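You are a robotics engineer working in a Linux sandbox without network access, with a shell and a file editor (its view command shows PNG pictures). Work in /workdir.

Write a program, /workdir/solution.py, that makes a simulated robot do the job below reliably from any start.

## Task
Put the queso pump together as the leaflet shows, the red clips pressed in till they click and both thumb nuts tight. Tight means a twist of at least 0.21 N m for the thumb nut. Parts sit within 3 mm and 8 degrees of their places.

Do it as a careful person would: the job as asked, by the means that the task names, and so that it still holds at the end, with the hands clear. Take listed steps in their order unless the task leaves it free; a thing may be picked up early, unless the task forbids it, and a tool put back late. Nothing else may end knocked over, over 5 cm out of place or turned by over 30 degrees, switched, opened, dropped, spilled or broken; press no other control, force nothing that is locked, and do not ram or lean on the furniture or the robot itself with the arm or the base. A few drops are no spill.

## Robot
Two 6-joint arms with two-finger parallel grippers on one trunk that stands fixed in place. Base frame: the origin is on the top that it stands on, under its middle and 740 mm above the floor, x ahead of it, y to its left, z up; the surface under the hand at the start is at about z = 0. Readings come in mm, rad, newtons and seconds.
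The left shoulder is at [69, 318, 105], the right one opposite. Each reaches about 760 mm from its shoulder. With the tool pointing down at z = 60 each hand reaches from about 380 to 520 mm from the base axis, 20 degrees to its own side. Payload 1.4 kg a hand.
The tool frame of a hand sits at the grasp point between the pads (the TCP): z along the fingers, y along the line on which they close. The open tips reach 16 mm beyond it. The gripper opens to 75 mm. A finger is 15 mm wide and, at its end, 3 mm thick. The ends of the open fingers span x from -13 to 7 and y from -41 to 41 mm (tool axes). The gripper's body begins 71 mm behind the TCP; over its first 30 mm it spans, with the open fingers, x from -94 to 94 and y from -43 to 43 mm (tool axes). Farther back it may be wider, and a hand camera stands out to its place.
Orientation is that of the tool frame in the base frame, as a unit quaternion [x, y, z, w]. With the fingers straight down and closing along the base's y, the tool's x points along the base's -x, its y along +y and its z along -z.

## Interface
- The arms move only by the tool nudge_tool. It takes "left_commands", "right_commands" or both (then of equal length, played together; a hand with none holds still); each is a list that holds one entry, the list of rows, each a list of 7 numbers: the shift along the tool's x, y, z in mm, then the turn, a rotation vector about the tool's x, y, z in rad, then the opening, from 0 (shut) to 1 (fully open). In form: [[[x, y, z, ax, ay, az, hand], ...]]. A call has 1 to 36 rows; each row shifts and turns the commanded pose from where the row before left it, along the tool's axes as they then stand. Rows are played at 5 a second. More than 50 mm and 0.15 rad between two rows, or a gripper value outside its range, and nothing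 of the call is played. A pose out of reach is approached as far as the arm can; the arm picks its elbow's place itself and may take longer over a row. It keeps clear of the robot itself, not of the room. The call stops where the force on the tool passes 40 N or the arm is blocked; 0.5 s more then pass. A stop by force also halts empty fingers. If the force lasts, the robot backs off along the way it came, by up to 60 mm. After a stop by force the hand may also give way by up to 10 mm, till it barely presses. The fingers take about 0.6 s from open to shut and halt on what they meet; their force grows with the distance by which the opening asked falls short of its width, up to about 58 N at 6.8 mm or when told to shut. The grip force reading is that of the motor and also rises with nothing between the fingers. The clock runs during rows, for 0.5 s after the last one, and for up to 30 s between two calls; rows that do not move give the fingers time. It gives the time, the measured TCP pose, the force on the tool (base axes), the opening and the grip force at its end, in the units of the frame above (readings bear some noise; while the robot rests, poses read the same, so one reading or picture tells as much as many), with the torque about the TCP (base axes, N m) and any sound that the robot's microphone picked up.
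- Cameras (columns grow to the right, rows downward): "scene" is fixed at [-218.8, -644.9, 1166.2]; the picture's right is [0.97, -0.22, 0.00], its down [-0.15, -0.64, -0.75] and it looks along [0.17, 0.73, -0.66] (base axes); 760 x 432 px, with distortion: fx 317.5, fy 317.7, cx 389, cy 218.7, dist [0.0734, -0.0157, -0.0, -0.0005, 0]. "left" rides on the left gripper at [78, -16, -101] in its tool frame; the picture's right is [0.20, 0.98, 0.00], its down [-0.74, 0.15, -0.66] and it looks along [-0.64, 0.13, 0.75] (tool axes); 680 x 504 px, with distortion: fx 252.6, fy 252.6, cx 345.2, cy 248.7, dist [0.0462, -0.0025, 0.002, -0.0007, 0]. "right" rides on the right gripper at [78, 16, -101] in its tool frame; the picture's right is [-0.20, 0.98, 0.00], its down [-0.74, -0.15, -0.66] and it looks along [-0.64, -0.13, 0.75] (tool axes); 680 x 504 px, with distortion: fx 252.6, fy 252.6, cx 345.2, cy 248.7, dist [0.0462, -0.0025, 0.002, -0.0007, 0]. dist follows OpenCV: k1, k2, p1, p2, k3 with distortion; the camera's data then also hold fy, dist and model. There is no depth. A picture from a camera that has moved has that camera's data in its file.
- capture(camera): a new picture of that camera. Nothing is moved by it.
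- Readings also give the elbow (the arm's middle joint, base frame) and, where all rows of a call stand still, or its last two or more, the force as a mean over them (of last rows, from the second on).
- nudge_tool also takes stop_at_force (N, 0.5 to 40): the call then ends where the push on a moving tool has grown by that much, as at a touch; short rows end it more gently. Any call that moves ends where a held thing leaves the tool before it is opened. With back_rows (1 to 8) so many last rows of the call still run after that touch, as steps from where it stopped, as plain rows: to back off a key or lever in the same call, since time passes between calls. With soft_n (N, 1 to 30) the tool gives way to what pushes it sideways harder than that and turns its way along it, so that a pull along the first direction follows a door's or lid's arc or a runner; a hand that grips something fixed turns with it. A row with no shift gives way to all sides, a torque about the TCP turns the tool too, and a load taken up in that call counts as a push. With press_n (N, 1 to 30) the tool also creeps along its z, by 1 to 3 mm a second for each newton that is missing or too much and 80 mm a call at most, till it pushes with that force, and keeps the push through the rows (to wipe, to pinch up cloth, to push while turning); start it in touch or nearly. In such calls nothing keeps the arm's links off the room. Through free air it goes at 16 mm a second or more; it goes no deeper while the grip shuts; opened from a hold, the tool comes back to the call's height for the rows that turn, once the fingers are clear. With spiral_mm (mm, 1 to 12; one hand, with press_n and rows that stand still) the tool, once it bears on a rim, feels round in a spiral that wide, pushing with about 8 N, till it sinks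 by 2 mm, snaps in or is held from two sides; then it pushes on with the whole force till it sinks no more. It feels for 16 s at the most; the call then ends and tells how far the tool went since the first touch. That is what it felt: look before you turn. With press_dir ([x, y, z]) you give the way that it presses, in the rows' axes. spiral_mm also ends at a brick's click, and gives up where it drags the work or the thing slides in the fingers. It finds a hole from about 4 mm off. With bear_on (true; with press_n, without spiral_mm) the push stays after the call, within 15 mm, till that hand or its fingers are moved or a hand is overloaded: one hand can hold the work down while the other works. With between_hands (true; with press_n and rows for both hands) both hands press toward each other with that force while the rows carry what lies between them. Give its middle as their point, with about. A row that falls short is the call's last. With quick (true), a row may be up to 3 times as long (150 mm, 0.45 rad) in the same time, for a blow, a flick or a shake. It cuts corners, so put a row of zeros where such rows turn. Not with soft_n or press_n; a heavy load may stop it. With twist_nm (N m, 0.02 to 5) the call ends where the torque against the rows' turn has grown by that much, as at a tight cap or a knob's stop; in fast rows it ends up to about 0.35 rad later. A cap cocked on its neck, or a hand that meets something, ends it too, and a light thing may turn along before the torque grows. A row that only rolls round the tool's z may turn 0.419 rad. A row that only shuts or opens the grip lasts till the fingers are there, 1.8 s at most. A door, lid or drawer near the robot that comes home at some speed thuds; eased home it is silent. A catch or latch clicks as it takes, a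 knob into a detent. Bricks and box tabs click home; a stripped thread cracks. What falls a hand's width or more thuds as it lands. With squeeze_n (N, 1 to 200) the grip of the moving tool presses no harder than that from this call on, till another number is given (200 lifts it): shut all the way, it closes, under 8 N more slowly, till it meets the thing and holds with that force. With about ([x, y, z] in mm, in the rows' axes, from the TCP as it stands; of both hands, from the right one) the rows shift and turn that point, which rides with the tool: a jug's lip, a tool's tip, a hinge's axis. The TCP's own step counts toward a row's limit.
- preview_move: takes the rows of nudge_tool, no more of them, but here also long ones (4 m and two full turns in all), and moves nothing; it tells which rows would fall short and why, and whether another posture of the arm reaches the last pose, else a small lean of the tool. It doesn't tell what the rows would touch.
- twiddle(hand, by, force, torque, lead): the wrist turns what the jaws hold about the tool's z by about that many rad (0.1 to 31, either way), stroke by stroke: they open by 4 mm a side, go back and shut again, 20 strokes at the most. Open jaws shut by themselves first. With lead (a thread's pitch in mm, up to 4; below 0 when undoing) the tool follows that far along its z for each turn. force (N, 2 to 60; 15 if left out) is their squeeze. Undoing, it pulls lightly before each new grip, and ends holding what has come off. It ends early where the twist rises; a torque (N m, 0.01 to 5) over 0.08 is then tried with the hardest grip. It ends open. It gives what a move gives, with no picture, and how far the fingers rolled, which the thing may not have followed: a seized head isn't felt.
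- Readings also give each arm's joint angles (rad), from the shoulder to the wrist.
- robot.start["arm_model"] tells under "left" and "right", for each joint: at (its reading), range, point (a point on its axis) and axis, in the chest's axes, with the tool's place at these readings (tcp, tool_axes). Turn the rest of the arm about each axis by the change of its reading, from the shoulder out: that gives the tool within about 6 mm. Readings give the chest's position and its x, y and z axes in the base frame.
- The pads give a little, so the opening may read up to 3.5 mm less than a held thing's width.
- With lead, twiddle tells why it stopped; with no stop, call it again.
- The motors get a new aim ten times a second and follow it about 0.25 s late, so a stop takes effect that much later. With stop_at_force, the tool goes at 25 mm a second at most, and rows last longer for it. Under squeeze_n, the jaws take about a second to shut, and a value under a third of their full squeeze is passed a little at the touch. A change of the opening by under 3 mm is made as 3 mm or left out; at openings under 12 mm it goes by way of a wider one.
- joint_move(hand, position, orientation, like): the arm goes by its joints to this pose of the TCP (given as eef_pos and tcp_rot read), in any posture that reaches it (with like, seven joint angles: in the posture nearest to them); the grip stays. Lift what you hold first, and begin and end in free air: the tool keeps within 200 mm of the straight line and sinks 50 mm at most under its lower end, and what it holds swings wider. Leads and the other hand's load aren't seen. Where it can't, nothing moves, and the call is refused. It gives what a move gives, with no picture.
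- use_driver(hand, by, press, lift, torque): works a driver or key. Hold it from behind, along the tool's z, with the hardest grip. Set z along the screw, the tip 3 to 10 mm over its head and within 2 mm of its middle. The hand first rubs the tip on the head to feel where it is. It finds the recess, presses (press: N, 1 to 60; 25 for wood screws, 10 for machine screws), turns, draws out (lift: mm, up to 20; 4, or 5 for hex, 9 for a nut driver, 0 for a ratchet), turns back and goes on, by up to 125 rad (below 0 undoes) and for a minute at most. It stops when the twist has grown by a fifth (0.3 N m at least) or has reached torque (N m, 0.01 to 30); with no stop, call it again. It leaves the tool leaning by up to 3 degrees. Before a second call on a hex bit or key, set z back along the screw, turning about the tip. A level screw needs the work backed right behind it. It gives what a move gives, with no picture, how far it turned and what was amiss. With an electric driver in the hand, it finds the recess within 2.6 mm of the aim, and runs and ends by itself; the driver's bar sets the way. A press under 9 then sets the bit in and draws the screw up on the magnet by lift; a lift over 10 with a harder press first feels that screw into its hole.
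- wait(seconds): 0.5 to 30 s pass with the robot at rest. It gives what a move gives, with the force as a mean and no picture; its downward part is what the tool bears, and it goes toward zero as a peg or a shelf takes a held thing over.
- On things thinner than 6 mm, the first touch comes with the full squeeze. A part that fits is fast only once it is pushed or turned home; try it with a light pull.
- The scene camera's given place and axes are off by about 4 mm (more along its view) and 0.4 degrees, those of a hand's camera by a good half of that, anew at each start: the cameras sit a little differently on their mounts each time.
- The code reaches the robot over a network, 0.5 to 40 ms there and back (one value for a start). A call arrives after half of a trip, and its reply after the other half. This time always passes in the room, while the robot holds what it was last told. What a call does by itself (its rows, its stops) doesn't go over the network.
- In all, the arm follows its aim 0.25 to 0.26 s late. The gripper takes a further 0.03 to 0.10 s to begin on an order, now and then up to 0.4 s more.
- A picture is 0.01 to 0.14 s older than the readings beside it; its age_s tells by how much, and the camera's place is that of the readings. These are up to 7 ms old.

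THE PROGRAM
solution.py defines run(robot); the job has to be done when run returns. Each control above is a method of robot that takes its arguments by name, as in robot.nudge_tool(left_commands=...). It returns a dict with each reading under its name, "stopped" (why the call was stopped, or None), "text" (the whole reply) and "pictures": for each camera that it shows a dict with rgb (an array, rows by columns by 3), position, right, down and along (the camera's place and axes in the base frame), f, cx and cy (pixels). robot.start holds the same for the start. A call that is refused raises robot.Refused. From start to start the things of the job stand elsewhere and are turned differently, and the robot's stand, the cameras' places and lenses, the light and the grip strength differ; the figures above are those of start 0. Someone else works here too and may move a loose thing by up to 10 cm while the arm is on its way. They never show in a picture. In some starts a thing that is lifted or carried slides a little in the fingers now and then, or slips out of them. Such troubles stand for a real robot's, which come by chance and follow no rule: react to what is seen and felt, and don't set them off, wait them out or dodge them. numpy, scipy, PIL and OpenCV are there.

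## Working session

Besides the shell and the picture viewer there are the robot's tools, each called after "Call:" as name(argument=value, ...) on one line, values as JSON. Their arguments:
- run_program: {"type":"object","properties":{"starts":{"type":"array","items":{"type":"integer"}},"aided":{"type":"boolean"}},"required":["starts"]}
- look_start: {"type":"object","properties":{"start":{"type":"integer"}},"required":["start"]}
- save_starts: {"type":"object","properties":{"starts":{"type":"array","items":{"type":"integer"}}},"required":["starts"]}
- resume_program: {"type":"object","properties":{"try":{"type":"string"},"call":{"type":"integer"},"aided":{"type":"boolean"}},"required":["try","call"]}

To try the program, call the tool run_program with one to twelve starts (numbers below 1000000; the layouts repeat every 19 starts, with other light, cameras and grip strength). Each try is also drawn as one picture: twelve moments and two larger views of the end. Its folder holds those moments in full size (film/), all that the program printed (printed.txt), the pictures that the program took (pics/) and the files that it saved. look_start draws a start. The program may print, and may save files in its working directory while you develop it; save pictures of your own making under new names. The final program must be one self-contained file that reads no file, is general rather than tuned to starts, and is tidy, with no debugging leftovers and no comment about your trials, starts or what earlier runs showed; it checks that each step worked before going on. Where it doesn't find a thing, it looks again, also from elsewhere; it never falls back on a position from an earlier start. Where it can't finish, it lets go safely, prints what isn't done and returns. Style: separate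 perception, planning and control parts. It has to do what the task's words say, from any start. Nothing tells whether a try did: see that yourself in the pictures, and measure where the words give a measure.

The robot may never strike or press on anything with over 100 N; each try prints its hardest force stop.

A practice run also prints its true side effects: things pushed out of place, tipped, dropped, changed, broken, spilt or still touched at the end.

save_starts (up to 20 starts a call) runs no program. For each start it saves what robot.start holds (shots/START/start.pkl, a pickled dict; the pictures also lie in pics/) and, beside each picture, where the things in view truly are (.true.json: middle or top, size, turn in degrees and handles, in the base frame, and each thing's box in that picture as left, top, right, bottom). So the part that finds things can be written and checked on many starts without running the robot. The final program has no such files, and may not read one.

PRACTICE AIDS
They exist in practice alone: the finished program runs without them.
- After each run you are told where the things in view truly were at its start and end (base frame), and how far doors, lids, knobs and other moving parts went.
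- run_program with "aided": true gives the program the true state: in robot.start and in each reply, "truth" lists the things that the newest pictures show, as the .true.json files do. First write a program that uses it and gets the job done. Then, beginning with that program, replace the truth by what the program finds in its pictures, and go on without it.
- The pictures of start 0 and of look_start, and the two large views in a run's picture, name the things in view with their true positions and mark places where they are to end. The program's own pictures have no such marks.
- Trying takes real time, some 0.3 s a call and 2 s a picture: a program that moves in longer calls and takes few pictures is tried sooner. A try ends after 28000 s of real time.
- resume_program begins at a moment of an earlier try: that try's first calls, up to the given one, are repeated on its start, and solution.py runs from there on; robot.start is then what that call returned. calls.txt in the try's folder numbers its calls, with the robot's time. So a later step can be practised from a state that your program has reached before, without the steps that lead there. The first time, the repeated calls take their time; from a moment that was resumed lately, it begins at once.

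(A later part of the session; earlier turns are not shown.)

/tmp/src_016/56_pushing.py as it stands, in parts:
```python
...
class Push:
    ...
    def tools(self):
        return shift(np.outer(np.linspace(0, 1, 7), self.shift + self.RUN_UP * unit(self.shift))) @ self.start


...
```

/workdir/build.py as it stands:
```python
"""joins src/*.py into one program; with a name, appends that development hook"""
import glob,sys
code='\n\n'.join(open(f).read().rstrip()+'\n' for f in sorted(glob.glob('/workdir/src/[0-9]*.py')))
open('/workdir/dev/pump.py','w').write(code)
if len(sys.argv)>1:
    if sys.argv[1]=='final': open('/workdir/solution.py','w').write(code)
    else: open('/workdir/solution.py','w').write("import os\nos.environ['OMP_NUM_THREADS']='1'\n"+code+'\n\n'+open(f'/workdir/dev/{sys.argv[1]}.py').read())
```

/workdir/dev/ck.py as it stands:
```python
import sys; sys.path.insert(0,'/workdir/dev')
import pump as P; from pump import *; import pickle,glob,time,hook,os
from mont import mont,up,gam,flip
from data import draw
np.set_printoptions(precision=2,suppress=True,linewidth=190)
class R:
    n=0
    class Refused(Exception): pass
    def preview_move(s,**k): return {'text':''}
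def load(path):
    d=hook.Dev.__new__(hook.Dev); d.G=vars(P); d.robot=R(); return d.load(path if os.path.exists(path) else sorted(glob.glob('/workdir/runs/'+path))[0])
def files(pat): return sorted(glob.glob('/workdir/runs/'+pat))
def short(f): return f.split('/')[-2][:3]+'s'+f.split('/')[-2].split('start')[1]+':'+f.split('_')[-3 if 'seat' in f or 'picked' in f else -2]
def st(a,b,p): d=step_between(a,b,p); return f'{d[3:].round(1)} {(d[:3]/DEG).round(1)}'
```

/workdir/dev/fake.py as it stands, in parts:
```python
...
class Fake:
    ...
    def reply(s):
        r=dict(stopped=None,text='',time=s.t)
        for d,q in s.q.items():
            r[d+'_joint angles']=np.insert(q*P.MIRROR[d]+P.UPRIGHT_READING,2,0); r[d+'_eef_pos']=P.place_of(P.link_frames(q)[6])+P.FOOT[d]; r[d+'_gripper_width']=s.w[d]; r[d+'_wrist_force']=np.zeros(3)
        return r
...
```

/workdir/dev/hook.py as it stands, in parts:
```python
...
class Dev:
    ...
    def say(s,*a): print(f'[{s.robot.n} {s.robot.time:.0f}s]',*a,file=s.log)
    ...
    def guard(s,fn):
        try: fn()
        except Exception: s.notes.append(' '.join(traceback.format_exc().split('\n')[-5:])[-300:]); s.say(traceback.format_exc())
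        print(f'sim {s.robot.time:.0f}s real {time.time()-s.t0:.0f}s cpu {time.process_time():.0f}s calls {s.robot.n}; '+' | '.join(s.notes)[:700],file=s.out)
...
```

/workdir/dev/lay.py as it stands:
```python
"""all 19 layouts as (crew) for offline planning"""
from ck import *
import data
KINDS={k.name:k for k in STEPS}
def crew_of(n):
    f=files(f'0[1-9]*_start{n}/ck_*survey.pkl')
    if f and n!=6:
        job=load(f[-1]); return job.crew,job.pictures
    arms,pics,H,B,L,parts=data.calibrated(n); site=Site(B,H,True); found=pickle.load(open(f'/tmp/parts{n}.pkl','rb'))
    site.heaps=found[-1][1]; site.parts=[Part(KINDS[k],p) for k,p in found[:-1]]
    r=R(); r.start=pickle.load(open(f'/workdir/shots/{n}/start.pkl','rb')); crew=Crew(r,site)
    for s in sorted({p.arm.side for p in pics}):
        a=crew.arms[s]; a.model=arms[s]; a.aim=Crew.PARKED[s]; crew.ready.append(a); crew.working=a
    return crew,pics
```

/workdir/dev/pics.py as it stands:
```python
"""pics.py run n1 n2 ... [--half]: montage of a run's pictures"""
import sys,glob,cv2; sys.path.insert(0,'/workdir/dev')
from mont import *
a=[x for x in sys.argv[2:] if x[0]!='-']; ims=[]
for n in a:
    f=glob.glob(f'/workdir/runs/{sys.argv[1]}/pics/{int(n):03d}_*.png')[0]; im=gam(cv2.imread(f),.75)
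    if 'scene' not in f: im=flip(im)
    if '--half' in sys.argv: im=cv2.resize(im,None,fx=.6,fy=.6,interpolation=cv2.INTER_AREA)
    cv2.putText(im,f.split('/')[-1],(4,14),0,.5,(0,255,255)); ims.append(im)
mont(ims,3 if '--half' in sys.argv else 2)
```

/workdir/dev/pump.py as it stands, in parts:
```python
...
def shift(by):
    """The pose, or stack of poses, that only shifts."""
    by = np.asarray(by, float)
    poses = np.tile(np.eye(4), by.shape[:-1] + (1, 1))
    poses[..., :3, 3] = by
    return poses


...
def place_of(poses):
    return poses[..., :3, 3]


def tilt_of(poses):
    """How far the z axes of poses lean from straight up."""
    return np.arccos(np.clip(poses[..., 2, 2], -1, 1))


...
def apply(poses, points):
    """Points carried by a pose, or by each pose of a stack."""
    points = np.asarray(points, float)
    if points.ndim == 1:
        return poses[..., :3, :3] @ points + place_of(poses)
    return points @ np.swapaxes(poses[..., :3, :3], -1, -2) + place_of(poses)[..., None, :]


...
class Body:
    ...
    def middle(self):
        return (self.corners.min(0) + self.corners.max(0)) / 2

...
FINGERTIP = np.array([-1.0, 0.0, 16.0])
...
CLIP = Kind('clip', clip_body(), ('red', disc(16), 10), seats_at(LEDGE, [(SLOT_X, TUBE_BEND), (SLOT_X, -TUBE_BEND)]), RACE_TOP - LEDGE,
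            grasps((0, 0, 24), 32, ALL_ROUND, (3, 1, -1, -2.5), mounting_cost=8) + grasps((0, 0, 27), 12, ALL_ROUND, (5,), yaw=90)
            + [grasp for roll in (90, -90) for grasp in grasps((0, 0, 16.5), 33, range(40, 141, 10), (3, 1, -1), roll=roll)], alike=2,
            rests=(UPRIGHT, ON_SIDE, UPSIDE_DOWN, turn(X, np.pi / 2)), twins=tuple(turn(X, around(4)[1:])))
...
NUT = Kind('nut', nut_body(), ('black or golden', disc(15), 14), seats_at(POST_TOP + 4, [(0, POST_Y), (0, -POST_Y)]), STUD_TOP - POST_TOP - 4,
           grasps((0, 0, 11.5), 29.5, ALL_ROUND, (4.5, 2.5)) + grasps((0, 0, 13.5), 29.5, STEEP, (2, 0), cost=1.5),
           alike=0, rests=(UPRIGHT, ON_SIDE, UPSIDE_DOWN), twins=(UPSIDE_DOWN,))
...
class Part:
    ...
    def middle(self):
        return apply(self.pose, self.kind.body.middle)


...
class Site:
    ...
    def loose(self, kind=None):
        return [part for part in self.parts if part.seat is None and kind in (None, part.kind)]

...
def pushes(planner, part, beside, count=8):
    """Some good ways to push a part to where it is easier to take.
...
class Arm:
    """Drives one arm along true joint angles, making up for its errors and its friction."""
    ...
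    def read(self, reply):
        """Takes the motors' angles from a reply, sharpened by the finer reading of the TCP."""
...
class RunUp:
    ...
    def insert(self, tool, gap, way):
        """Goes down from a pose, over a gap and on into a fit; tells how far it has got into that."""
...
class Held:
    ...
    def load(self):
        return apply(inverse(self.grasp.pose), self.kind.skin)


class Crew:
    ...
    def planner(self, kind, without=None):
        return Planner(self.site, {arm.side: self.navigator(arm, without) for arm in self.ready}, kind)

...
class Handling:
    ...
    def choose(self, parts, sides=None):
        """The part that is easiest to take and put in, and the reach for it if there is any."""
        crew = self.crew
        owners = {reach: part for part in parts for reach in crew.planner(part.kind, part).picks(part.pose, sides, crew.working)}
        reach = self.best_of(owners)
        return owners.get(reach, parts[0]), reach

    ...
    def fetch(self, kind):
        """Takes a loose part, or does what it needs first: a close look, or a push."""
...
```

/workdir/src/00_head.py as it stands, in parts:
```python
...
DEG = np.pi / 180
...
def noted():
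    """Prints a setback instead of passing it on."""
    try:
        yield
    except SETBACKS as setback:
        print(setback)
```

View /workdir/v.png

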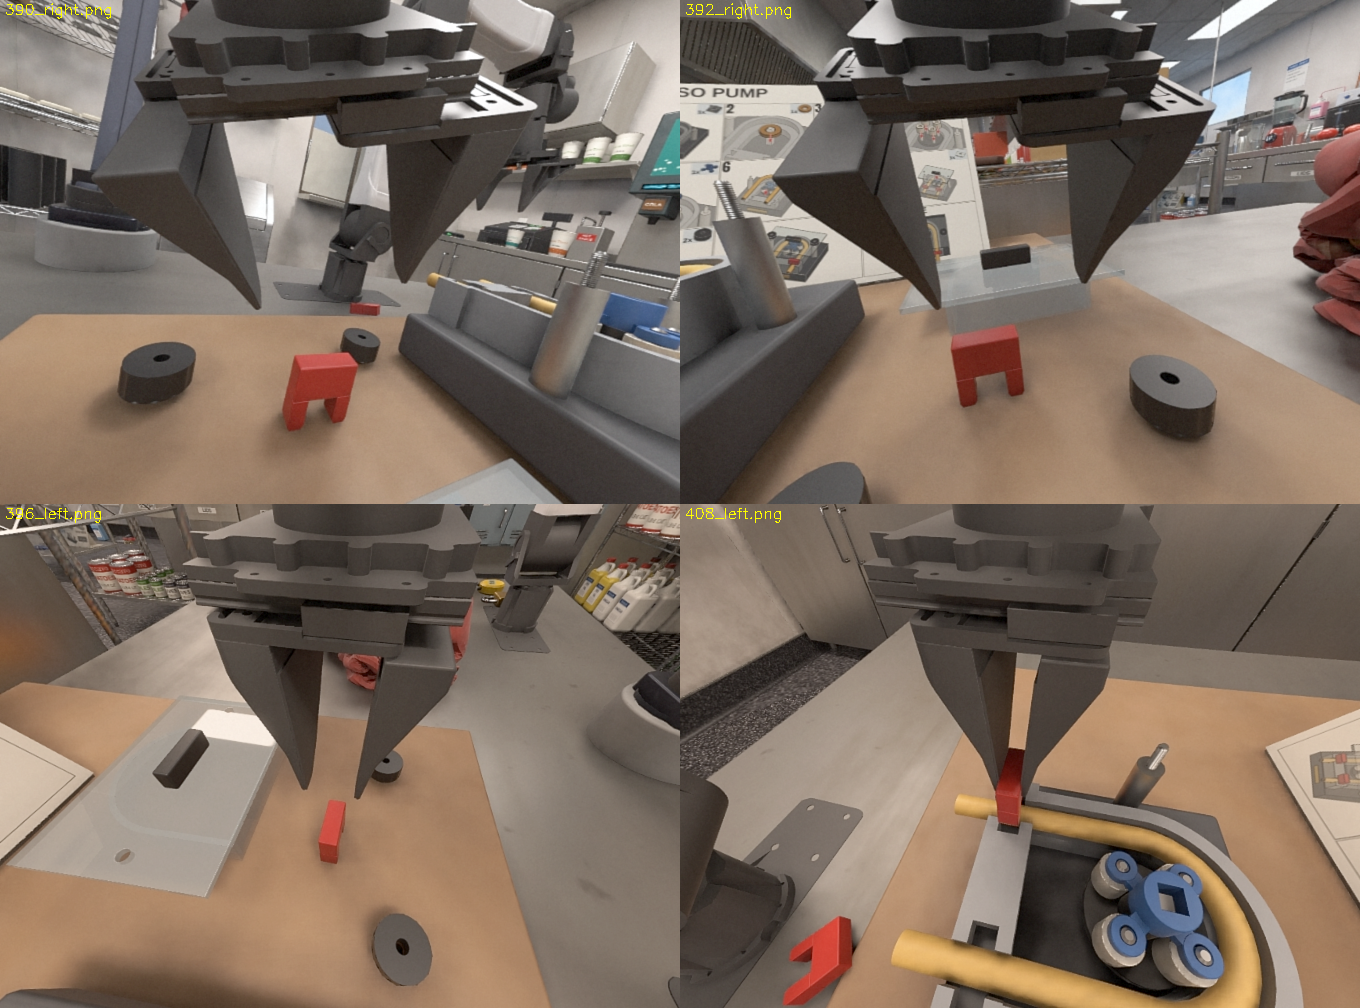

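```bash
cd /workdir; for s in 211 206; do echo == $s; awk -F'[][ ]' '$2>=600' runs/024_start$s/log.txt | grep -E '!!|PUSHED|far arm|TEXT|hunt|reply|DONE' | cut -c1-200 | head -48; done
```

```text
== 211
[610 1095s] PUSHED push nut [329. 516.  21.] by [-24.   7.   0.] c0.7 lean 0 z[15. 15. 15.]
[617 1103s] hunt nut [305. 523.  21.] True [302. 521.  21.]
[644 1150s] !! nut: it is not where it was
[651 1158s] hunt nut [209. 560.  27.] True [194. 579.  21.]
[655 1165s] !! nut: it is not where it was
[663 1175s] hunt nut [194. 579.  21.] True [213. 509.  21.]
[700 1232s] DONE nut
[762 1422s]   reply stopped in row 18 (left hand): the held thing left the tool; the commanded pose is now the measured one {}
[775 1442s] DONE nut
[781 1467s]   reply fell short {}
[781 1467s]    TEXT , approached as far as the arm can: row 5 (row 5: the arm would meet the robot's body; short by 4.0 mm and 0.017 rad) rows 8 motors [-1.14 -0.03  0.63  1.31 -0.04  0.63]
[784 1470s] !! nut: the left arm was stopped: fell short
[790 1491s] PUSHED push nut [131. 228.   9.] by [ 7. 24.  0.] c10.0 lean 20 z[5. 5. 5.]
[797 1502s] hunt nut [138. 252.   9.] True [139. 258.   9.]
[804 1522s]   reply fell short {}
[804 1522s]    TEXT , approached as far as the arm can: row 5 (row 5: the arm would meet the robot's body; short by 12.0 mm and 0.035 rad) rows 8 motors [-1.17 -0.12  0.69  1.31  0.1   0.6 ]
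[807 1525s] !! nut: the left arm was stopped: fell short
[813 1543s] PUSHED push nut [139. 258.   9.] by [ 7. 24.  0.] c15.2 lean 20 z[5. 5. 5.]
[821 1558s] hunt nut [146. 282.   9.] True [143. 290.   9.]
[833 1597s] PUSHED push nut [143. 290.   9.] by [ -0. -25.   0.] c15.4 lean 30 z[6. 6. 6.]
[841 1618s] hunt nut [143. 265.   9.] True [142. 258.   9.]
[851 1646s] PUSHED push nut [142. 258.   9.] by [ 0. 25.  0.] c15.6 lean 20 z[5. 5. 5.]
[859 1660s] hunt nut [142. 283.   9.] True [144. 289.   9.]
[870 1698s] PUSHED push nut [144. 289.   9.] by [ -0. -25.   0.] c11.4 lean 30 z[6. 6. 6.]
[878 1719s] hunt nut [144. 264.   9.] True [143. 256.   9.]
[889 1748s] PUSHED push nut [142. 256.   9.] by [ 0. 25.  0.] c15.5 lean 20 z[5. 5. 5.]
[896 1761s] hunt nut [142. 281.   9.] True [143. 287.   9.]
[907 1796s]   reply stopped in row 11 (left hand): the force on the tool passed its limit at 48 N (the readings are from after the stop); the commanded pose is now the measured one {}
[909 1798s] !! nut: the left arm was stopped: stopped in row 11 (left hand): the force on the tool passed its limit at 48 N (the readings are from after the stop); the commanded pose is now the measur
[917 1822s] hunt nut [143. 262.   9.] True [143. 253.   9.]
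[927 1850s] PUSHED push nut [143. 253.   9.] by [ 0. 25.  0.] c11.8 lean 30 z[6. 6. 6.]
[935 1865s] hunt nut [143. 278.   9.] True [143. 285.   9.]
[946 1900s] PUSHED push nut [143. 286.   9.] by [ -0. -25.   0.] c15.4 lean 30 z[6. 6. 6.]
[953 1920s] hunt nut [143. 261.   9.] True [143. 254.   8.]
[963 1948s] PUSHED push nut [143. 254.   9.] by [ 0. 25.  0.] c15.5 lean 20 z[5. 5. 5.]
[971 1962s] hunt nut [143. 279.   9.] True [143. 288.   9.]
[982 1994s] PUSHED push nut [143. 288.   9.] by [ -0. -25.   0.] c15.4 lean 30 z[6. 6. 6.]
[990 2015s] hunt nut [143. 263.   9.] True [111. 489.  43.]
[994 2024s] !! nut: it is not where it was
[1003 2035s] hunt nut [111. 489.  43.] True [137. 306.  17.]
[1008 2045s] !! nut: it is not where it was
[1015 2064s] hunt nut [137. 306.  17.] True [141. 257.   9.]
[1028 2096s] PUSHED push nut [140. 257.   9.] by [ 0. 25.  0.] c16.0 lean 30 z[6. 6. 6.]
[1035 2113s] hunt nut [140. 282.   9.] True [143. 289.   9.]
[1046 2145s] PUSHED push nut [143. 289.   9.] by [ -0. -25.   0.] c15.4 lean 30 z[6. 6. 6.]
[1054 2166s] hunt nut [143. 264.   9.] True [138. 422.  19.]
[1054 2166s] !! the nut could not be put in
[1055 2171s] !! not done: nut
== 206
[682 1420s] DONE nut
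[696 1456s] !! nut: the fingers stop 7 mm from their place
[711 1496s] !! nut: the fingers stop 12 mm from their place
[725 1526s] !! nut: the fingers stop 8 mm from their place
[741 1560s] PUSHED push nut [168. -79.  14.] by [-24.  -6.   0.] c0.4 lean 10 z[18. 18.  4.]
[749 1572s] hunt nut [144. -85.  14.] True [134. -90.   8.]
[766 1612s] !! nut: the fingers stop 10 mm from their place
[785 1666s] PUSHED push nut [138. -99.   9.] by [  6. -24.   0.] c0.4 lean 10 z[4. 4. 4.]
[792 1676s] hunt nut [ 144. -123.    9.] True [ 142. -120.    9.]
[800 1706s] !! nut: the grasp does not fit
[812 1740s] PUSHED push nut [ 141. -119.    8.] by [-18. -18.   0.] c0.4 lean 10 z[4. 4. 4.]
[819 1752s] hunt nut [ 123. -136.    8.] True [ 117. -142.    8.]
[835 1792s] PUSHED push nut [ 116. -142.    8.] by [18. 18.  0.] c0.4 lean 10 z[4. 4. 4.]
[843 1806s] hunt nut [ 134. -125.    8.] True [ 134. -124.    8.]
[858 1847s] PUSHED push nut [ 134. -125.    8.] by [-24.   7.   0.] c0.3 lean 0 z[3. 3. 3.]
[865 1861s] hunt nut [ 110. -119.    8.] True [ 105. -119.    8.]
[881 1899s] PUSHED push nut [ 106. -119.    8.] by [24.  6.  0.] c0.3 lean 0 z[3. 3. 3.]
[889 1911s] hunt nut [ 130. -113.    8.] True [ 133. -116.    8.]
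[907 1957s] PUSHED push nut [ 132. -116.    8.] by [22. 12.  0.] c0.5 lean 10 z[4. 4. 4.]
[913 1964s] hunt nut [ 154. -103.    8.] True [ 151. -105.    9.]
[930 2010s] PUSHED push nut [ 150. -105.    9.] by [ -7. -24.   0.] c1.2 lean 30 z[6. 6. 6.]
[936 2018s] hunt nut [ 143. -129.    9.] True [ 148. -138.    8.]
[953 2057s] PUSHED push nut [ 148. -139.    9.] by [-12.  22.   0.] c0.3 lean 0 z[3. 3. 3.]
[961 2073s] hunt nut [ 135. -117.    9.] True [ 134. -116.    8.]
[978 2119s] PUSHED push nut [ 134. -117.    8.] by [-22. -12.   0.] c0.6 lean 10 z[4. 4. 4.]
[986 2129s] hunt nut [ 112. -129.    8.] True [ 106. -131.    9.]
[1032 2218s] !! the nut could not be put in
[1033 2224s] !! not done: nut
```

```bash
cd /workdir; awk -F'[][ ]' '$2>=470' runs/024_start209/log.txt | cut -c1-200 | head -30; echo; awk -F'[][ ]' '$2>=640 && $2<=1400' runs/024_start207/log.txt | grep -v twist | cut -c1-200 | head -70;
```

```text
[471 928s]   reply None {'heard': 'snap'}
[472 930s]   press True
[478 938s]   housing 0.81/1719 [0.2 0.5 0.4] [ 0.1 -0.2  0. ]deg
[478 938s]   housing 0.86/1474 [-0.1  0.4  0.1] [0.  0.  0.1]deg
[478 938s]  at seat clip 0.73 [ 0.5  0.4 -1.3] [-0.2  0.5 -0.7]deg ['ov114', 'ov115']
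[478 938s] DONE clip
[478 938s] choose cover left cost 0.8 seat 0 w 47/61 at [415. 136.  60.] lean 11
[480 941s]  follow_part cover True 0.61/1532 0.61/1520 [419.9 137.2  35.4] tilt 0 ov116
[480 941s] choose cover left cost 0.5 seat 0 w 47/61 at [417. 137.  61.] lean 10
[482 944s]  land miss [-1.7 -0.4  0.5]
[484 946s]  first_held 0.56/1760 [-2.5 -2.1  1.5] [-0.6 -0.8 -0.4]deg w 47.6 ov117
[486 947s]  follow_held 0.36/1664 0.49/1722 [-0.2  0.4  0.5] [ 0.2 -0.3  0.1]deg w 47.6 ov118
[486 947s] places 3 left cost 0.3 seat 0 w 47/61 at [337. 353. 136.] lean 9
[487 949s]   reply stopped in row 4 (left hand): the held thing left the tool; the commanded pose is now the measured one {}
[487 949s] !! cover: it has slipped in the fingers
[540 1076s] hunt cover [425. 191. 100.] False False
[540 1076s] !! the cover is nowhere in view
[541 1087s] !! not done: cover, nut

[645 1171s]  land miss [-0.2 -0.8  0.6]
[1239 1987s]   reply stopped in row 5 (left hand): the held thing left the tool; the commanded pose is now the measured one {}
[1252 2001s]   tighten False
[1271 2023s]   tighten False
[1286 2040s]   tighten False
[1301 2056s]   tighten False
[1316 2073s]   tighten False
[1331 2090s]   tighten False
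[1370 2141s]   tighten True
[1375 2147s]   housing 0.51/193 [0. 0. 0.] [ 0. -0.  0.]deg
[1375 2147s]   housing 0.16/69 [0. 0. 0.] [ 0. -0.  0.]deg
[1375 2147s]  at seat nut 0.09 [ 0.3 -0.  -0.4] [-1.2 -1.   0.2]deg ['ov152', 'ov153']
[1379 2155s]   housing 0.56/135 [0. 0. 0.] [ 0. -0.  0.]deg
[1379 2155s]   housing 0.61/171 [0. 0. 0.] [ 0. -0.  0.]deg
[1379 2155s]  at seat nut 0.08 [ 0.2  0.  -0.3] [-1.4 -0.7  0.5]deg ['ov154', 'ov155', 'ov156', 'ov157']
[1379 2155s] !! nut: it is tight, but does not show on the cover
[1383 2161s]   housing 0.56/220 [0. 0. 0.] [ 0. -0.  0.]deg
[1383 2161s] !! nut: the housing is not where it was
[1395 2189s] !! nut: the housing is not in view
```

```bash
cd /workdir; awk -F'[][ ]' '$2>=384 && $2<=410' runs/024_start200/log.txt | cut -c1-200; cat > dev/t_x.py <<'E'
from lay import *
lean=lambda T:180-tilt_of(T)/DEG
for f in ('024_start200/ck_0388*','024_start200/ck_0409*','024_start200/ck_0429*'):
  for bare in (0,1):
    job=load(f); crew=job.crew; site=crew.site; part=site.loose(CLIP)[0]
    if bare: site.parts=[p for p in site.parts if p.seat is None]
    print(f,bare,part.middle.round(),'tilt',round(tilt_of(part.pose)/DEG), 'ready',[a.side for a in crew.ready])
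    _,r=job.handling.choose([part]); print('  pick',r and (r.side,round(r.cost,1)))
    for p in sorted(pushes(crew.planner(CLIP,part),part,crew.planner(CLIP).navigators),key=lambda p:p.cost)[:5]:
        T=p.tools[0]; print(f'   {p.side[0]} c{p.cost:.1f} by{p.shift[:2].round()} lean{lean(T):.0f} z-axis{T[:3,2].round(2)} y-axis{T[:3,1].round(2)} tip{apply(T,FINGERTIP).round()} z{apply(p.tools,FINGERTIP)[:,2].round()} op{p.opening}')
E
cd dev; OMP_NUM_THREADS=1 python3 t_x.py
```

```text
[384 752s]   housing 0.85/1468 [-0.3  0.2 -0.4] [ 0.6 -0.1 -0.1]deg
[384 752s]   housing 0.90/1244 [ 0.1 -0.1  0.3] [ 0.2 -0.2  0. ]deg
[384 752s]  at seat clip 0.87 [ 0.2  0.  -1.3] [-1.3  0.3 -0.5]deg ['ov84', 'ov85']
[384 752s] DONE clip
[384 752s] choose clip None
[388 761s]  follow_part clip True 0.85/740 0.82/427 [140.2 292.9  11.3] tilt 78 ov86
[388 761s] inspected clip ['ov87', 'ov88']
[388 761s] choose clip None
[392 789s]  land miss [-0.1  2.   1. ]
[396 800s] PUSHED push clip [140. 293.  11.] by [ -31. -137.    0.] c7.7 lean 30 z[18. 18.  6.]
[405 813s] hunt clip [110. 156.  11.] True [124. 319.   6.]
[405 813s] choose clip None
[409 825s]  follow_part clip True 0.82/1200 0.78/534 [125.7 320.1   4.8] tilt 90 ov89
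[409 825s] inspected clip ['ov90', 'ov91']
[409 825s] choose clip None
024_start200/ck_0388* 0 [140. 293.  11.] tilt 78 ready ['left', 'right']
  pick None
   l c7.7 by[ -31. -137.] lean30 z-axis[-0.25  0.43 -0.87] y-axis[ 0.92 -0.18 -0.35] tip[149. 331.  18.] z[18. 18.  6.  6.  6.  6.  6.  6.  6.] op6
   l c8.9 by[ -24. -107.] lean30 z-axis[-0.25  0.43 -0.87] y-axis[ 0.92 -0.18 -0.35] tip[149. 331.  18.] z[18. 18.  6.  6.  6.  6.  6.  6.  6.] op6
   l c11.2 by[ 5. 24.] lean20 z-axis[-0.32  0.12 -0.94] y-axis[ 0.91 -0.24 -0.34] tip[132. 255.   5.] z[5. 5. 5. 5. 5. 5. 5. 5. 5.] op6
   l c11.3 by[ 5. 24.] lean20 z-axis[-0.32  0.12 -0.94] y-axis[ 0.91 -0.24 -0.34] tip[132. 255.  16.] z[16. 16. 16. 16. 16. 16. 16. 16. 16.] op10
   l c12.3 by[-17. -78.] lean30 z-axis[-0.25  0.43 -0.87] y-axis[ 0.92 -0.18 -0.35] tip[149. 331.  18.] z[18. 18. 18.  6.  6.  6.  6.  6.  6.] op6
024_start200/ck_0388* 1 [140. 293.  11.] tilt 78 ready ['left', 'right']
  pick None
   l c2.6 by[ -31. -137.] lean20 z-axis[-0.32  0.12 -0.94] y-axis[ 0.95  0.02 -0.32] tip[149. 331.  17.] z[17. 17.  5.  5.  5.  5.  5.  5.  5.] op10
   l c3.7 by[   5. -110.] lean20 z-axis[-0.32  0.12 -0.94] y-axis[ 0.92  0.28 -0.28] tip[139. 333.  16.] z[16. 16. 16. 16. 16. 16. 16. 16. 16.] op10
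   l c4.0 by[   6. -140.] lean20 z-axis[-0.34 -0.   -0.94] y-axis[ 0.94 -0.   -0.34] tip[139. 332.  16.] z[16. 16. 16. 16. 16. 16. 16. 16. 16.] op6
   l c4.8 by[ -24. -107.] lean20 z-axis[-0.32  0.12 -0.94] y-axis[ 0.95  0.02 -0.32] tip[149. 331.  17.] z[17. 17.  5.  5.  5.  5.  5.  5.  5.] op6
   l c6.2 by[  3. -80.] lean20 z-axis[-0.34 -0.   -0.94] y-axis[ 0.94 -0.   -0.34] tip[139. 332.  16.] z[16. 16. 16. 16. 16. 16. 16. 16. 16.] op6
024_start200/ck_0409* 0 [126. 320.   5.] tilt 90 ready ['left', 'right']
  pick None
   l c11.3 by[ 5. 24.] lean40 z-axis[-0.49  0.41 -0.77] y-axis[ 0.8  -0.12 -0.58] tip[117. 280.   7.] z[7. 7. 7. 7. 7. 7. 7. 7. 7.] op10
   l c11.7 by[-1. 25.] lean40 z-axis[-0.49  0.41 -0.77] y-axis[ 0.8  -0.12 -0.58] tip[127. 277.   7.] z[7. 7. 7. 7. 7. 7. 7. 7. 7.] op10
   l c12.2 by[-7. 24.] lean40 z-axis[-0.49  0.41 -0.77] y-axis[ 0.8  -0.12 -0.58] tip[139. 279.   7.] z[7. 7. 7. 7. 7. 7. 7. 7. 7.] op10
   l c16.6 by[  7. -24.] lean30 z-axis[-0.25 -0.43 -0.87] y-axis[-0.97  0.06  0.25] tip[113. 359.   6.] z[6. 6. 6. 6. 6. 6. 6. 6. 6.] op6
   l c16.7 by[  1. -25.] lean30 z-axis[-0.25 -0.43 -0.87] y-axis[-0.97  0.06  0.25] tip[124. 363.   6.] z[6. 6. 6. 6. 6. 6. 6. 6. 6.] op6
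024_start200/ck_0409* 1 [126. 320.   5.] tilt 90 ready ['left', 'right']
  pick None
   l c4.2 by[   6. -140.] lean30 z-axis[-0.47 -0.17 -0.87] y-axis[-0.88  0.04  0.47] tip[124. 360.   6.] z[6. 6. 6. 6. 6. 6. 6. 6. 6.] op6
   l c6.9 by[ -6. 140.] lean30 z-axis[-0.47  0.17 -0.87] y-axis[-0.88 -0.04  0.47] tip[127. 280.   6.] z[6. 6. 6. 6. 6. 6. 6. 6. 6.] op6
   l c9.3 by[ -5. 110.] lean30 z-axis[-0.47  0.17 -0.87] y-axis[-0.88 -0.04  0.47] tip[127. 280.   6.] z[6. 6. 6. 6. 6. 6. 6. 6. 6.] op6
   l c11.0 by[-1. 25.] lean30 z-axis[-0.47  0.17 -0.87] y-axis[ 0.88  0.04 -0.47] tip[127. 280.   6.] z[6. 6. 6. 6. 6. 6. 6. 6. 6.] op10
   l c11.3 by[ 5. 24.] lean40 z-axis[-0.49  0.41 -0.77] y-axis[ 0.8  -0.12 -0.58] tip[117. 280.   7.] z[7. 7. 7. 7. 7. 7. 7. 7. 7.] op10
024_start200/ck_0429* 0 [125. 343.   5.] tilt 90 ready ['left', 'right']
  pick None
   l c11.6 by[  1. -25.] lean30 z-axis[-0.25 -0.43 -0.87] y-axis[-0.97  0.06  0.25] tip[123. 386.   6.] z[6. 6. 6. 6. 6. 6. 6. 6. 6.] op10
   l c16.1 by[  7. -24.] lean20 z-axis[-0.26 -0.22 -0.94] y-axis[-0.96  0.03  0.26] tip[113. 381.   5.] z[5. 5. 5. 5. 5. 5. 5. 5. 5.] op6
024_start200/ck_0429* 1 [125. 343.   5.] tilt 90 ready ['left', 'right']
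  pick None
   l c2.8 by[ -5. 110.] lean30 z-axis[-0.47 -0.17 -0.87] y-axis[-0.88  0.04  0.47] tip[127. 305.   6.] z[6. 6. 6. 6. 6. 6. 6. 6. 6.] op6
   l c2.9 by[ -6. 140.] lean30 z-axis[-0.47 -0.17 -0.87] y-axis[-0.88  0.04  0.47] tip[127. 305.   6.] z[6. 6. 6. 6. 6. 6. 6. 6. 6.] op6
   l c5.6 by[-3. 80.] lean30 z-axis[-0.47 -0.17 -0.87] y-axis[-0.88  0.04  0.47] tip[127. 305.   6.] z[6. 6. 6. 6. 6. 6. 6. 6. 6.] op6
   l c6.6 by[   6. -140.] lean30 z-axis[-0.47 -0.17 -0.87] y-axis[-0.88  0.04  0.47] tip[123. 384.   6.] z[6. 6. 6. 6. 6. 6. 6. 6. 6.] op6
   l c7.3 by[-33. 105.] lean30 z-axis[-0.25 -0.43 -0.87] y-axis[-0.92 -0.18  0.35] tip[136. 307.   6.] z[6. 6. 6. 6. 6. 6. 6. 6. 6.] op6
```

```bash
cd /workdir; for s in 201 204 205 206 209; do echo == $s; grep -B3 'TEXT' runs/024_start$s/log.txt | grep -v -e '^--' -e reply | sed 's/, approached as far as the arm can://' | cut -c1-190; done
```

```text
== 201
[393 736s]  follow_held 0.83/195 0.87/196 [-0.1  0.1  0. ] [0.1 0.  0.1]deg w 31.1 ov89
[393 736s] places 42 right cost 5.0 seat None w 32/46 at [261. 178.  51.] lean 51
[394 746s]    TEXT  row 25 (row 25: the arm would meet the other arm; short by 11.0 mm and 0.017 rad) rows 27 motors [ 1.49  0.9  -0.54  1.04 -0.89 -1.7 ]
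[399 750s] places 42 right cost 5.0 seat None w 32/46 at [261. 178.  51.] lean 51
[401 756s]  follow_held 0.94/195 0.94/195 [-0.   0.   0.1] [ 0.  -0.1  0.1]deg w 31.1 ov91
[402 757s]    TEXT  row 2 (row 2: the arm would meet the other arm; short by 4.0 mm and 0.0 rad) rows 8 motors [ 1.48  0.92 -0.54  1.03 -0.88 -1.7 ]
[405 759s] places 42 right cost 5.0 seat None w 32/46 at [261. 178.  51.] lean 51
[407 764s]  follow_held 0.94/195 0.94/195 [-0. -0.  0.] [ 0. -0.  0.]deg w 31.1 ov93
[408 765s]    TEXT  row 1 (row 1: the arm would meet the other arm; short by 4.0 mm and 0.0 rad) rows 8 motors [ 1.48  0.93 -0.56  1.04 -0.89 -1.69]
[410 767s] places 42 right cost 5.0 seat None w 32/46 at [261. 178.  51.] lean 51
[412 772s]  follow_held 0.93/195 0.93/195 [-0.  0.  0.] [ 0. -0.  0.]deg w 31.1 ov94
[413 774s]    TEXT  row 3 (row 3: the arm would meet the other arm; short by 4.0 mm and 0.0 rad) rows 8 motors [ 1.48  0.93 -0.56  1.04 -0.89 -1.69]
[670 1360s] inspected nut ['ov144', 'ov145']
[670 1360s] choose nut None
[672 1379s]    TEXT  row 33 (row 33: the arm would meet the other arm; short by 21.0 mm and 0.017 rad) rows 36 motors [ 1.26  0.87 -0.7   0.93  0.38  1.09]
== 204
[410 716s] inspected clip ['ov94', 'ov95']
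[410 716s] choose clip None
[411 730s]    TEXT  row 30 (row 30: the arm would meet the robot's body; short by 3.0 mm and 0.105 rad) rows 34 motors [ 0.82 -0.49  0.87  1.29 -0.31 -0.88]
[454 840s] inspected clip ['ov100', 'ov101']
[454 840s] choose clip None
[455 849s]    TEXT  row 6 (row 6: the arm would meet the robot's body; short by 6.0 mm and 0.017 rad) rows 8 motors [-0.57 -0.16  0.82  1.38  0.19  1.16]
== 205
[501 922s] inspected clip ['ov111', 'ov112']
[501 922s] choose clip left cost 12.0 seat 0 w 33/45 at [180. 246.  31.] lean 10
[502 931s]    TEXT  row 33 (row 33: the arm would meet the robot's body; short by 9.0 mm and 0.07 rad) rows 36 motors [-0.27 -1.    0.83  1.26  0.19 -1.29]
[854 1654s]   twist 0.09 span 150
[858 1666s]   twist 0.07 span 150
[859 1667s]    TEXT  row 1 (row 1: the arm can't take that pose from this posture; short by 0.0 mm and 0.052 rad) rows 2 motors [ 0.35  0.1   0.08  1.33 -0.06  1.08]
[866 1691s]   twist 0.05 span 150
[870 1703s]   twist 0.06 span 150
[871 1704s]    TEXT  row 1 (row 1: the arm can't take that pose from this posture; short by 0.0 mm and 0.07 rad) rows 2 motors [0.32 0.1  0.09 1.33 0.01 1.02]
[890 1765s]   twist 0.06 span 150
[894 1778s]   twist 0.08 span 150
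[895 1779s]    TEXT  row 1 (row 1: the arm can't take that pose from this posture; short by 0.0 mm and 0.087 rad) rows 2 motors [0.28 0.1  0.09 1.33 0.09 0.95]
[908 1804s]   twist 0.48 span 150
[910 1806s]   tighten True
[911 1808s]    TEXT  row 4 (row 4: joint 4 at its end (1 is at the shoulder); short by 12.0 mm and 0.017 rad) rows 6 motors [ 0.29  0.12 -0.01  1.52  0.42 -1.7 ]
== 206
[228 446s] inspected roller ['ov40', 'ov41']
[228 446s] choose roller left cost 12.9 seat 0 w 19/24 at [ 167. -270.   26.] lean 40
[229 462s]    TEXT  row 13 (row 13: the arm would meet the robot's body; short by 7.0 mm and 0.017 rad) rows 15 motors [ 0.24 -0.28  0.84  1.31  0.06 -1.28]
[246 512s] hunt roller [ 219. -335.   11.] True [ 209. -341.   10.]
[246 512s] choose roller right cost 5.3 seat 0 w 19/33 at [ 209. -340.   24.] lean 10
[247 522s]    TEXT  row 36 (row 36: the arm would meet the robot's body; short by 9.0 mm and 0.0 rad) rows 36 motors [ 0.28 -0.6   0.9   1.24 -0.2  -1.38]
== 209
[386 737s] inspected clip ['ov91', 'ov92']
[386 737s] choose clip None
[387 745s]    TEXT  row 9 (row 9: the arm would meet the robot's body; short by 5.0 mm and 0.0 rad) rows 11 motors [-0.45 -0.37  0.81  1.37 -0.02  1.35]
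```

```bash
cd /workdir; awk -F'[][ ]' '$2>=682 && $2<=810' runs/024_start206/log.txt | cut -c1-170;  awk -F'[][ ]' '$2>=986' runs/024_start206/log.txt | grep -v -e '  housing' | cut -c1-170
```

```text
[682 1420s]   housing 0.50/14 [0. 0. 0.] [0. 0. 0.]deg
[682 1420s]   housing 0.00/0 [0. 0. 0.] [0. 0. 0.]deg
[682 1420s]  at seat nut 0.92 [0.8 1.3 0.7] [-0.2 -0.   1.1]deg ['ov144', 'ov145']
[682 1420s] DONE nut
[682 1420s] choose nut right cost 7.6 seat 0 w 30/42 at [153. -65.  23.] lean 40
[687 1430s]  follow_part nut True 0.77/1030 0.84/491 [161.8 -61.2  14.4] tilt 90 ov146
[687 1430s] inspected nut ['ov147', 'ov148']
[687 1430s] choose nut right cost 8.2 seat 0 w 30/42 at [151. -67.  21.] lean 52
[690 1443s]  follow_part nut True 0.83/307 0.82/307 [163.3 -60.2  15. ] tilt 90 ov149
[690 1443s] choose nut right cost 7.6 seat 0 w 30/42 at [153. -66.  21.] lean 52
[696 1456s]  land miss [ 2.4 -5.5  3.3]
[696 1456s] !! nut: the fingers stop 7 mm from their place
[697 1458s] choose nut right cost 7.6 seat 0 w 30/42 at [153. -66.  21.] lean 52
[702 1469s]  follow_part nut True 0.72/564 0.70/294 [162.1 -64.3  14.2] tilt 90 ov150
[702 1469s] inspected nut ['ov151', 'ov152']
[702 1469s] choose nut right cost 7.8 seat 0 w 30/42 at [155. -70.  23.] lean 42
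[705 1482s]  follow_part nut True 0.79/207 0.84/207 [161.5 -63.5  14.4] tilt 90 ov153
[705 1482s] choose nut right cost 7.7 seat 0 w 30/44 at [153. -70.  25.] lean 42
[711 1496s]  land miss [ 3.8 -7.9  7.5]
[711 1496s] !! nut: the fingers stop 12 mm from their place
[712 1498s] choose nut right cost 7.9 seat 0 w 30/42 at [151. -69.  21.] lean 52
[717 1510s]  follow_part nut True 0.81/515 0.78/249 [165.7 -68.3  14.1] tilt 90 ov154
[717 1510s] inspected nut ['ov155', 'ov156']
[717 1510s] choose nut right cost 7.8 seat 0 w 30/42 at [155. -73.  24.] lean 40
[719 1514s]  follow_part nut True 0.87/282 0.87/283 [167.  -69.4  15.1] tilt 90 ov157
[719 1514s] choose nut right cost 7.6 seat 0 w 30/36 at [157. -74.  23.] lean 40
[725 1526s]  land miss [-0.4 -8.  -1. ]
[725 1526s] !! nut: the fingers stop 8 mm from their place
[726 1528s] choose nut right cost 7.7 seat 0 w 30/36 at [157. -74.  23.] lean 40
[731 1538s]  follow_part nut True 0.86/530 0.86/245 [168.1 -79.   14.4] tilt 90 ov158
[731 1538s] inspected nut ['ov159', 'ov160']
[731 1538s] choose nut right cost 8.4 seat 0 w 30/36 at [156. -85.  22.] lean 50
[738 1554s]  land miss [-4.6 -4.7  0.6]
[741 1560s] PUSHED push nut [168. -79.  14.] by [-24.  -6.   0.] c0.4 lean 10 z[18. 18.  4.]
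[749 1572s] hunt nut [144. -85.  14.] True [134. -90.   8.]
[749 1572s] choose nut None
[754 1585s]  follow_part nut False 0.49/976 0.25/484 [134.2 -90.    8.3] tilt 180 ov161
[754 1585s] inspected nut ['ov162', 'ov163']
[754 1585s] choose nut right cost 17.3 seat 0 w 30/42 at [141. -95.  16.] lean 41
[757 1592s]  follow_part nut True 0.81/374 0.81/380 [132.6 -89.6   9. ] tilt 180 ov164
[757 1592s] choose nut right cost 15.4 seat 0 w 30/34 at [126. -93.  17.] lean 40
[760 1599s]  follow_part nut True 0.75/776 0.75/397 [133.  -89.5   8.8] tilt 180 ov165
[760 1599s] choose nut right cost 15.1 seat 0 w 30/34 at [126. -93.  17.] lean 40
[766 1612s]  land miss [ 3.9 -7.7  5.5]
[766 1612s] !! nut: the fingers stop 10 mm from their place
[767 1615s] choose nut right cost 15.1 seat 0 w 30/34 at [126. -93.  17.] lean 40
[773 1629s]  follow_part nut False 0.50/1047 0.29/505 [133.  -89.5   8.8] tilt 180 ov166
[773 1629s] inspected nut ['ov167', 'ov168']
[773 1629s] choose nut right cost 19.8 seat 0 w 30/34 at [ 144. -106.   16.] lean 40
[782 1659s]  land miss [ 2.  -0.7 -2.2]
[785 1666s] PUSHED push nut [138. -99.   9.] by [  6. -24.   0.] c0.4 lean 10 z[4. 4. 4.]
[792 1676s] hunt nut [ 144. -123.    9.] True [ 142. -120.    9.]
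[792 1676s] choose nut right cost 13.2 seat 0 w 30/42 at [ 134. -121.   18.] lean 40
[796 1687s]  follow_part nut True 0.86/1058 0.84/626 [ 142.  -118.9    9.5] tilt 180 ov169
[796 1687s] inspected nut ['ov170', 'ov171']
[796 1687s] choose nut right cost 13.2 seat 0 w 30/42 at [ 134. -120.   18.] lean 40
[800 1706s]  follow_part nut True 0.77/327 0.77/325 [ 140.9 -118.9    8.5] tilt 180 ov172
[800 1706s] choose nut None
[800 1706s] !! nut: the grasp does not fit
[801 1709s] choose nut None
[809 1734s]  land miss [-3.  -4.6  3.8]
[986 2129s] hunt nut [ 112. -129.    8.] True [ 106. -131.    9.]
[986 2129s] choose nut left cost 13.6 seat 0 w 30/42 at [ 107. -122.   16.] lean 40
[991 2137s]  follow_part nut True 0.82/1148 0.86/514 [ 106.1 -130.6    9.6] tilt 180 ov194
[991 2137s] inspected nut ['ov195', 'ov196']
[991 2137s] choose nut left cost 13.6 seat 0 w 30/42 at [ 106. -121.   17.] lean 40
[994 2142s]  follow_part nut True 0.81/361 0.81/362 [ 105.8 -130.7    9.9] tilt 180 ov197
[994 2142s] choose nut left cost 13.3 seat 0 w 30/42 at [ 106. -121.   17.] lean 40
[1000 2154s]  land miss [-1.4  1.9  0.1]
[1002 2155s]  first_held 0.83/267 [-0.9  0.2  0.7] [-0.   0.3  0. ]deg w 28.7 ov198
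[1004 2158s]  follow_held 0.85/268 0.85/268 [ 0.1 -0.  -0.1] [-0.   0.1  0. ]deg w 28.7 ov199
[1004 2158s] places 52 left cost 11.3 seat None w 30/44 at [352. 337.  37.] lean 50
[1007 2168s]  follow_held 0.83/267 0.83/267 [-0.1 -0.1  0. ] [ 0.2  0.  -0.1]deg w 28.6 ov200
[1010 2173s] choose nut left cost 6.6 seat 0 w 30/44 at [352. 321.  36.] lean 40
[1015 2182s]  follow_part nut True 0.81/736 0.87/367 [338.7 330.4  27. ] tilt 90 ov201
[1015 2182s] inspected nut ['ov202', 'ov203']
[1015 2182s] choose nut left cost 6.6 seat 0 w 30/44 at [339. 321.  36.] lean 40
[1017 2188s]  follow_part nut True 0.83/224 0.83/223 [338.7 328.6  26.5] tilt 90 ov204
[1017 2188s] choose nut left cost 6.3 seat 0 w 30/44 at [339. 320.  36.] lean 40
[1023 2200s]  land miss [ 0.4 -0.9  0.7]
[1025 2202s]  first_held 0.76/219 [0.4 0.1 0.9] [ 0.3  1.2 -0.4]deg w 28.4 ov205
[1027 2203s]  follow_held 0.79/221 0.82/217 [-0.2  0.  -0.1] [-0.1 -0.8  0.1]deg w 28.4 ov206
[1027 2203s] places 73 left cost 5.4 seat None w 30/44 at [ 224. -133.   31.] lean 50
[1029 2212s]  follow_held 0.90/226 0.93/222 [-0.   0.   0.6] [-0.1  1.1  0.1]deg w 28.4 ov207
[1032 2218s] !! the nut could not be put in
[1033 2224s] !! not done: nut
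```

```bash
cd /workdir; cat dev/rec.py; sed -n 690,697p runs/024_start206/calls.txt | cut -c1-200; ls runs/024_start206/pics/*.png | awk -F'[/_]' '$5>=735 && $5<=790 {printf "%s_%s ", $5,$6}'; cat dev/ov.py
```

```text
"""development: records every call and reply"""
import pickle,time,os
class Rec:
    def __init__(s,robot,record=True):
        s.r=robot; s.start=robot.start; s.Refused=robot.Refused; s.f=open('rec.pkl' if record else os.devnull,'wb'); pickle.dump(('start',{},robot.start),s.f); s.n=0; s.time=robot.start.get('time',0); s.truth=[]; s.last=None
    def __getattr__(s,name):
        fn=getattr(s.r,name)
        def call(**kw):
            s.n+=1
            try: r=fn(**kw)
            except s.Refused as e:
                pickle.dump((name,kw,('refused',str(e))),s.f); s.f.flush(); raise
            s.time=r.get('time',s.time); s.truth=r.get('truth') or s.truth; s.last=r
            pickle.dump((name,kw,r),s.f); s.f.flush(); return r
        return call
def load(path):
    out=[]
    with open(path,'rb') as f:
        while True:
            try: out.append(pickle.load(f))
            except EOFError: return out
690 1443.1 s capture
691 1446.3 s nudge_tool
692 1449.3 s nudge_tool
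693 1450.6 s nudge_tool
694 1452.8 s nudge_tool
695 1454.2 s nudge_tool
696 1456.3 s nudge_tool
697 1458.3 s nudge_tool
735_left.png 737_left.png 740_left.png 743_left.png 746_right.png 755_right.png 758_right.png 761_right.png 772_right.png 774_right.png 776_right.png 785_right.png 788_right.png import sys,glob,cv2; sys.path.insert(0,'/workdir/dev')
from mont import mont
d=glob.glob('/workdir/runs/'+sys.argv[1])[0]
ims=[cv2.imread(f'{d}/ov/{int(i):03d}.jpg') for i in sys.argv[2:]]
mont(ims,min(4,len(ims)) if len(ims)!=6 else 3)
```

```bash
cd /workdir; python3 dev/pics.py 024_start206 755 758 761 776
```

```text
(no output)
```

View /workdir/v.png

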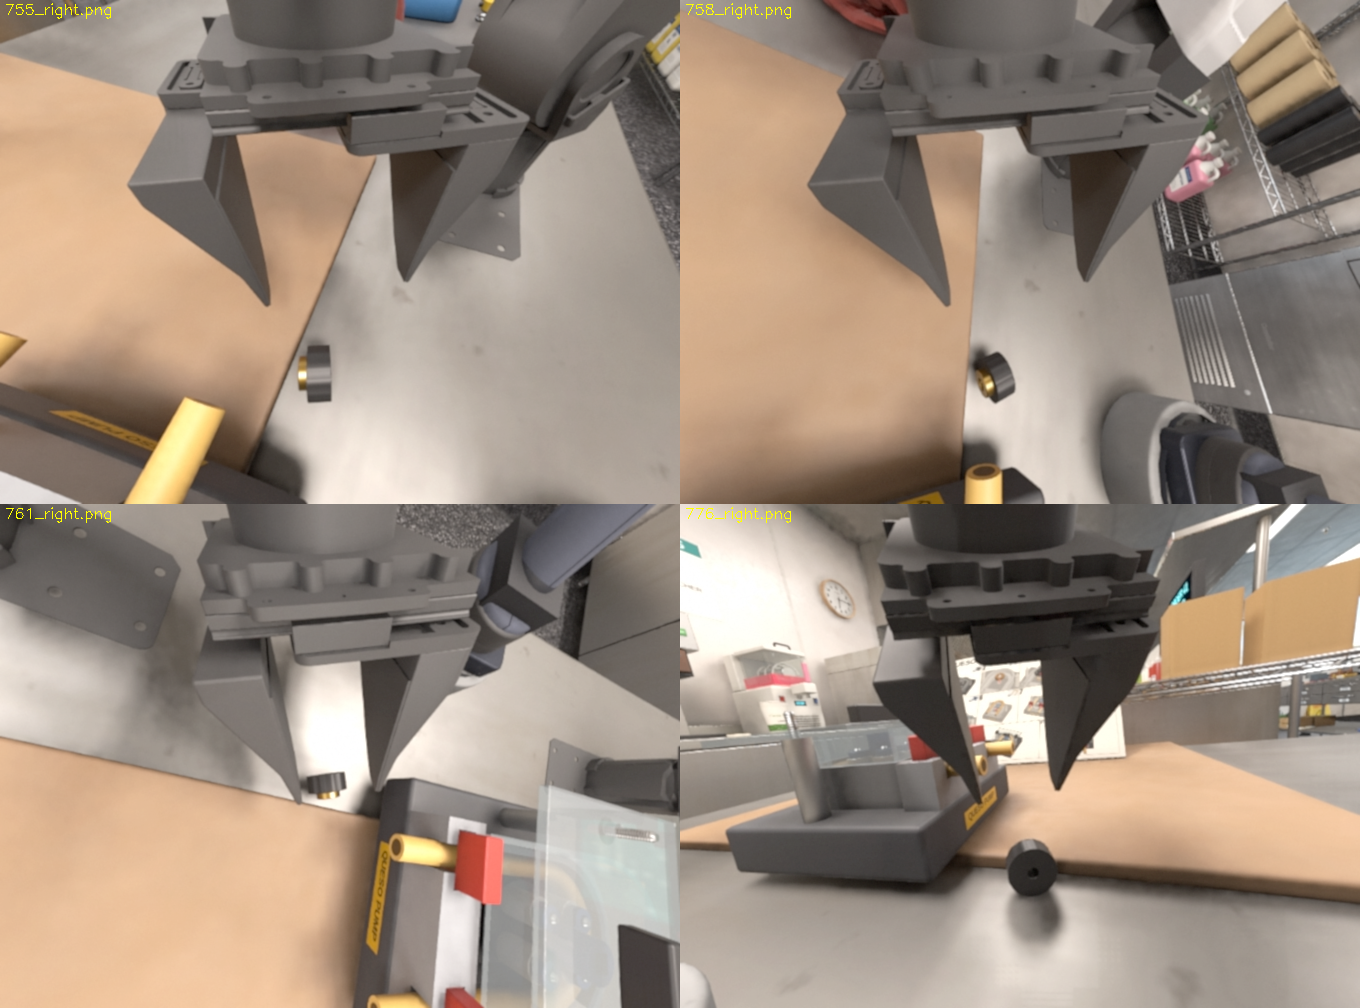

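```bash
cd /workdir; ls dev/h_*; cat > dev/h_res.py <<'E'
import sys,glob; sys.path.insert(0,'/workdir/dev')
import hook
def run(robot):
    dev=hook.Dev(globals(),robot); dev.guard(lambda: exec(open('/workdir/dev/res.py').read(),dict(globals(),dev=dev,load=lambda p: dev.load(sorted(glob.glob('/workdir/runs/'+p))[0]))))
E
cat > dev/res.py <<'E'
job=dev.job=load('024_start206/ck_0687*')
sd=Arm.send
def send(self,rows,**k):
    r=sd(self,rows,**k); dev.say('   send',len(rows),'tcp',place_of(self.tool).round(1),'F',self.force,'T',self.torque,'cmd-mot',((self.command-self.motors)/DEG).round(1),'q',(self.motors/DEG).round(),'TEXT',self.reply['text'][:60].replace('\n',' ')); return r
Arm.send=send
with noted(): job.handling.fetch(NUT)
E
python3 build.py h_res
```

```text
dev/h_clip.py
dev/h_collect.py
dev/h_job.py
dev/h_near.py
dev/h_nut.py
dev/h_prev.py
```

Call:
resume_program(try="024_start206", call=687)

```text
start 206: the program ran to its end; ended at 1467 s after 13 calls; force stops 1, the hardest at 45 N; side effects: none; picture: runs/025_start206/film.png
truly, at the start (base frame, mm): pump housing middle [212.0, 69.0, 68.0], turned 2.0 degrees; bronze bush middle [407.0, 67.0, 17.0], turned -102.0 degrees; black rotor middle [186.0, 359.0, 29.0], turned 86.0 degrees; white roller middle [276.0, 277.0, 22.0], turned -46.0 degrees; white roller middle [444.0, 190.0, 22.0], turned -24.0 degrees; white roller middle [327.0, -163.0, 22.0], turned 111.0 degrees; blue retainer middle [283.0, 360.0, 22.0], turned 44.0 degrees; pump tube middle [415.0, 339.0, 19.0], turned -7.0 degrees; clear cover middle [411.0, -165.0, 35.0], turned -90.0 degrees; red tube clip middle [263.0, -103.0, 18.0], turned -92.0 degrees; red tube clip middle [357.0, 54.0, 18.0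], turned -81.0 degrees; thumb nut middle [149.0, -63.0, 15.0], turned 112.0 degrees; thumb nut middle [344.0, -291.0, 14.0], turned 50.0 degrees; loose red shirt middle [272.0, -447.0, 44.0], its own corners (two of the hem, then the upper outer ends) [[177.0, -457.0, 5.0], [282.0, -428.0, 2.0], [192.0, -577.0, 12.0], [202.0, -388.0, 1.0]], the middle of its top edge [383.0, -480.0, 5.0], 12% lying open; brown prep board middle [436.0, 50.0, 6.0], turned -90.0 degrees; queso pump leaflet middle [603.0, 50.0, 145.0], turned -90.0 degrees
truly, at the end (base frame, mm): pump housing middle [212.0, 69.0, 68.0], turned 2.0 degrees; black rotor middle [211.0, 80.0, 76.0], turned 92.0 degrees; blue retainer middle [211.0, 80.0, 95.0], turned 2.0 degrees; pump tube middle [212.0, 45.0, 75.0], turned 2.0 degrees; clear cover middle [210.0, 80.0, 108.0], turned 2.0 degrees; red tube clip middle [253.0, 4.0, 86.0], turned 2.0 degrees; red tube clip middle [175.0, 1.0, 84.0], turned -177.0 degrees; thumb nut middle [149.0, -63.0, 15.0], turned 112.0 degrees; thumb nut middle [282.0, 83.0, 124.0], turned 130.0 degrees; brown prep board middle [436.0, 50.0, 6.0], turned -90.0 degrees; loose red shirt middle [272.0, -448.0, 43.0], its own corners (two of the hem, then the upper outer ends) [[177.0, -457.0, 5.0], [282.0, -428.0, 2.0], [192.0, -577.0, 12.0], [202.0, -388.0, 1.0]], the middle of its top edge [383.0, -480.0, 5.0], 12% lying open
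sim 1467s real 34s cpu 9s calls 700; [700] the fingers stop 6 mm from their place
```

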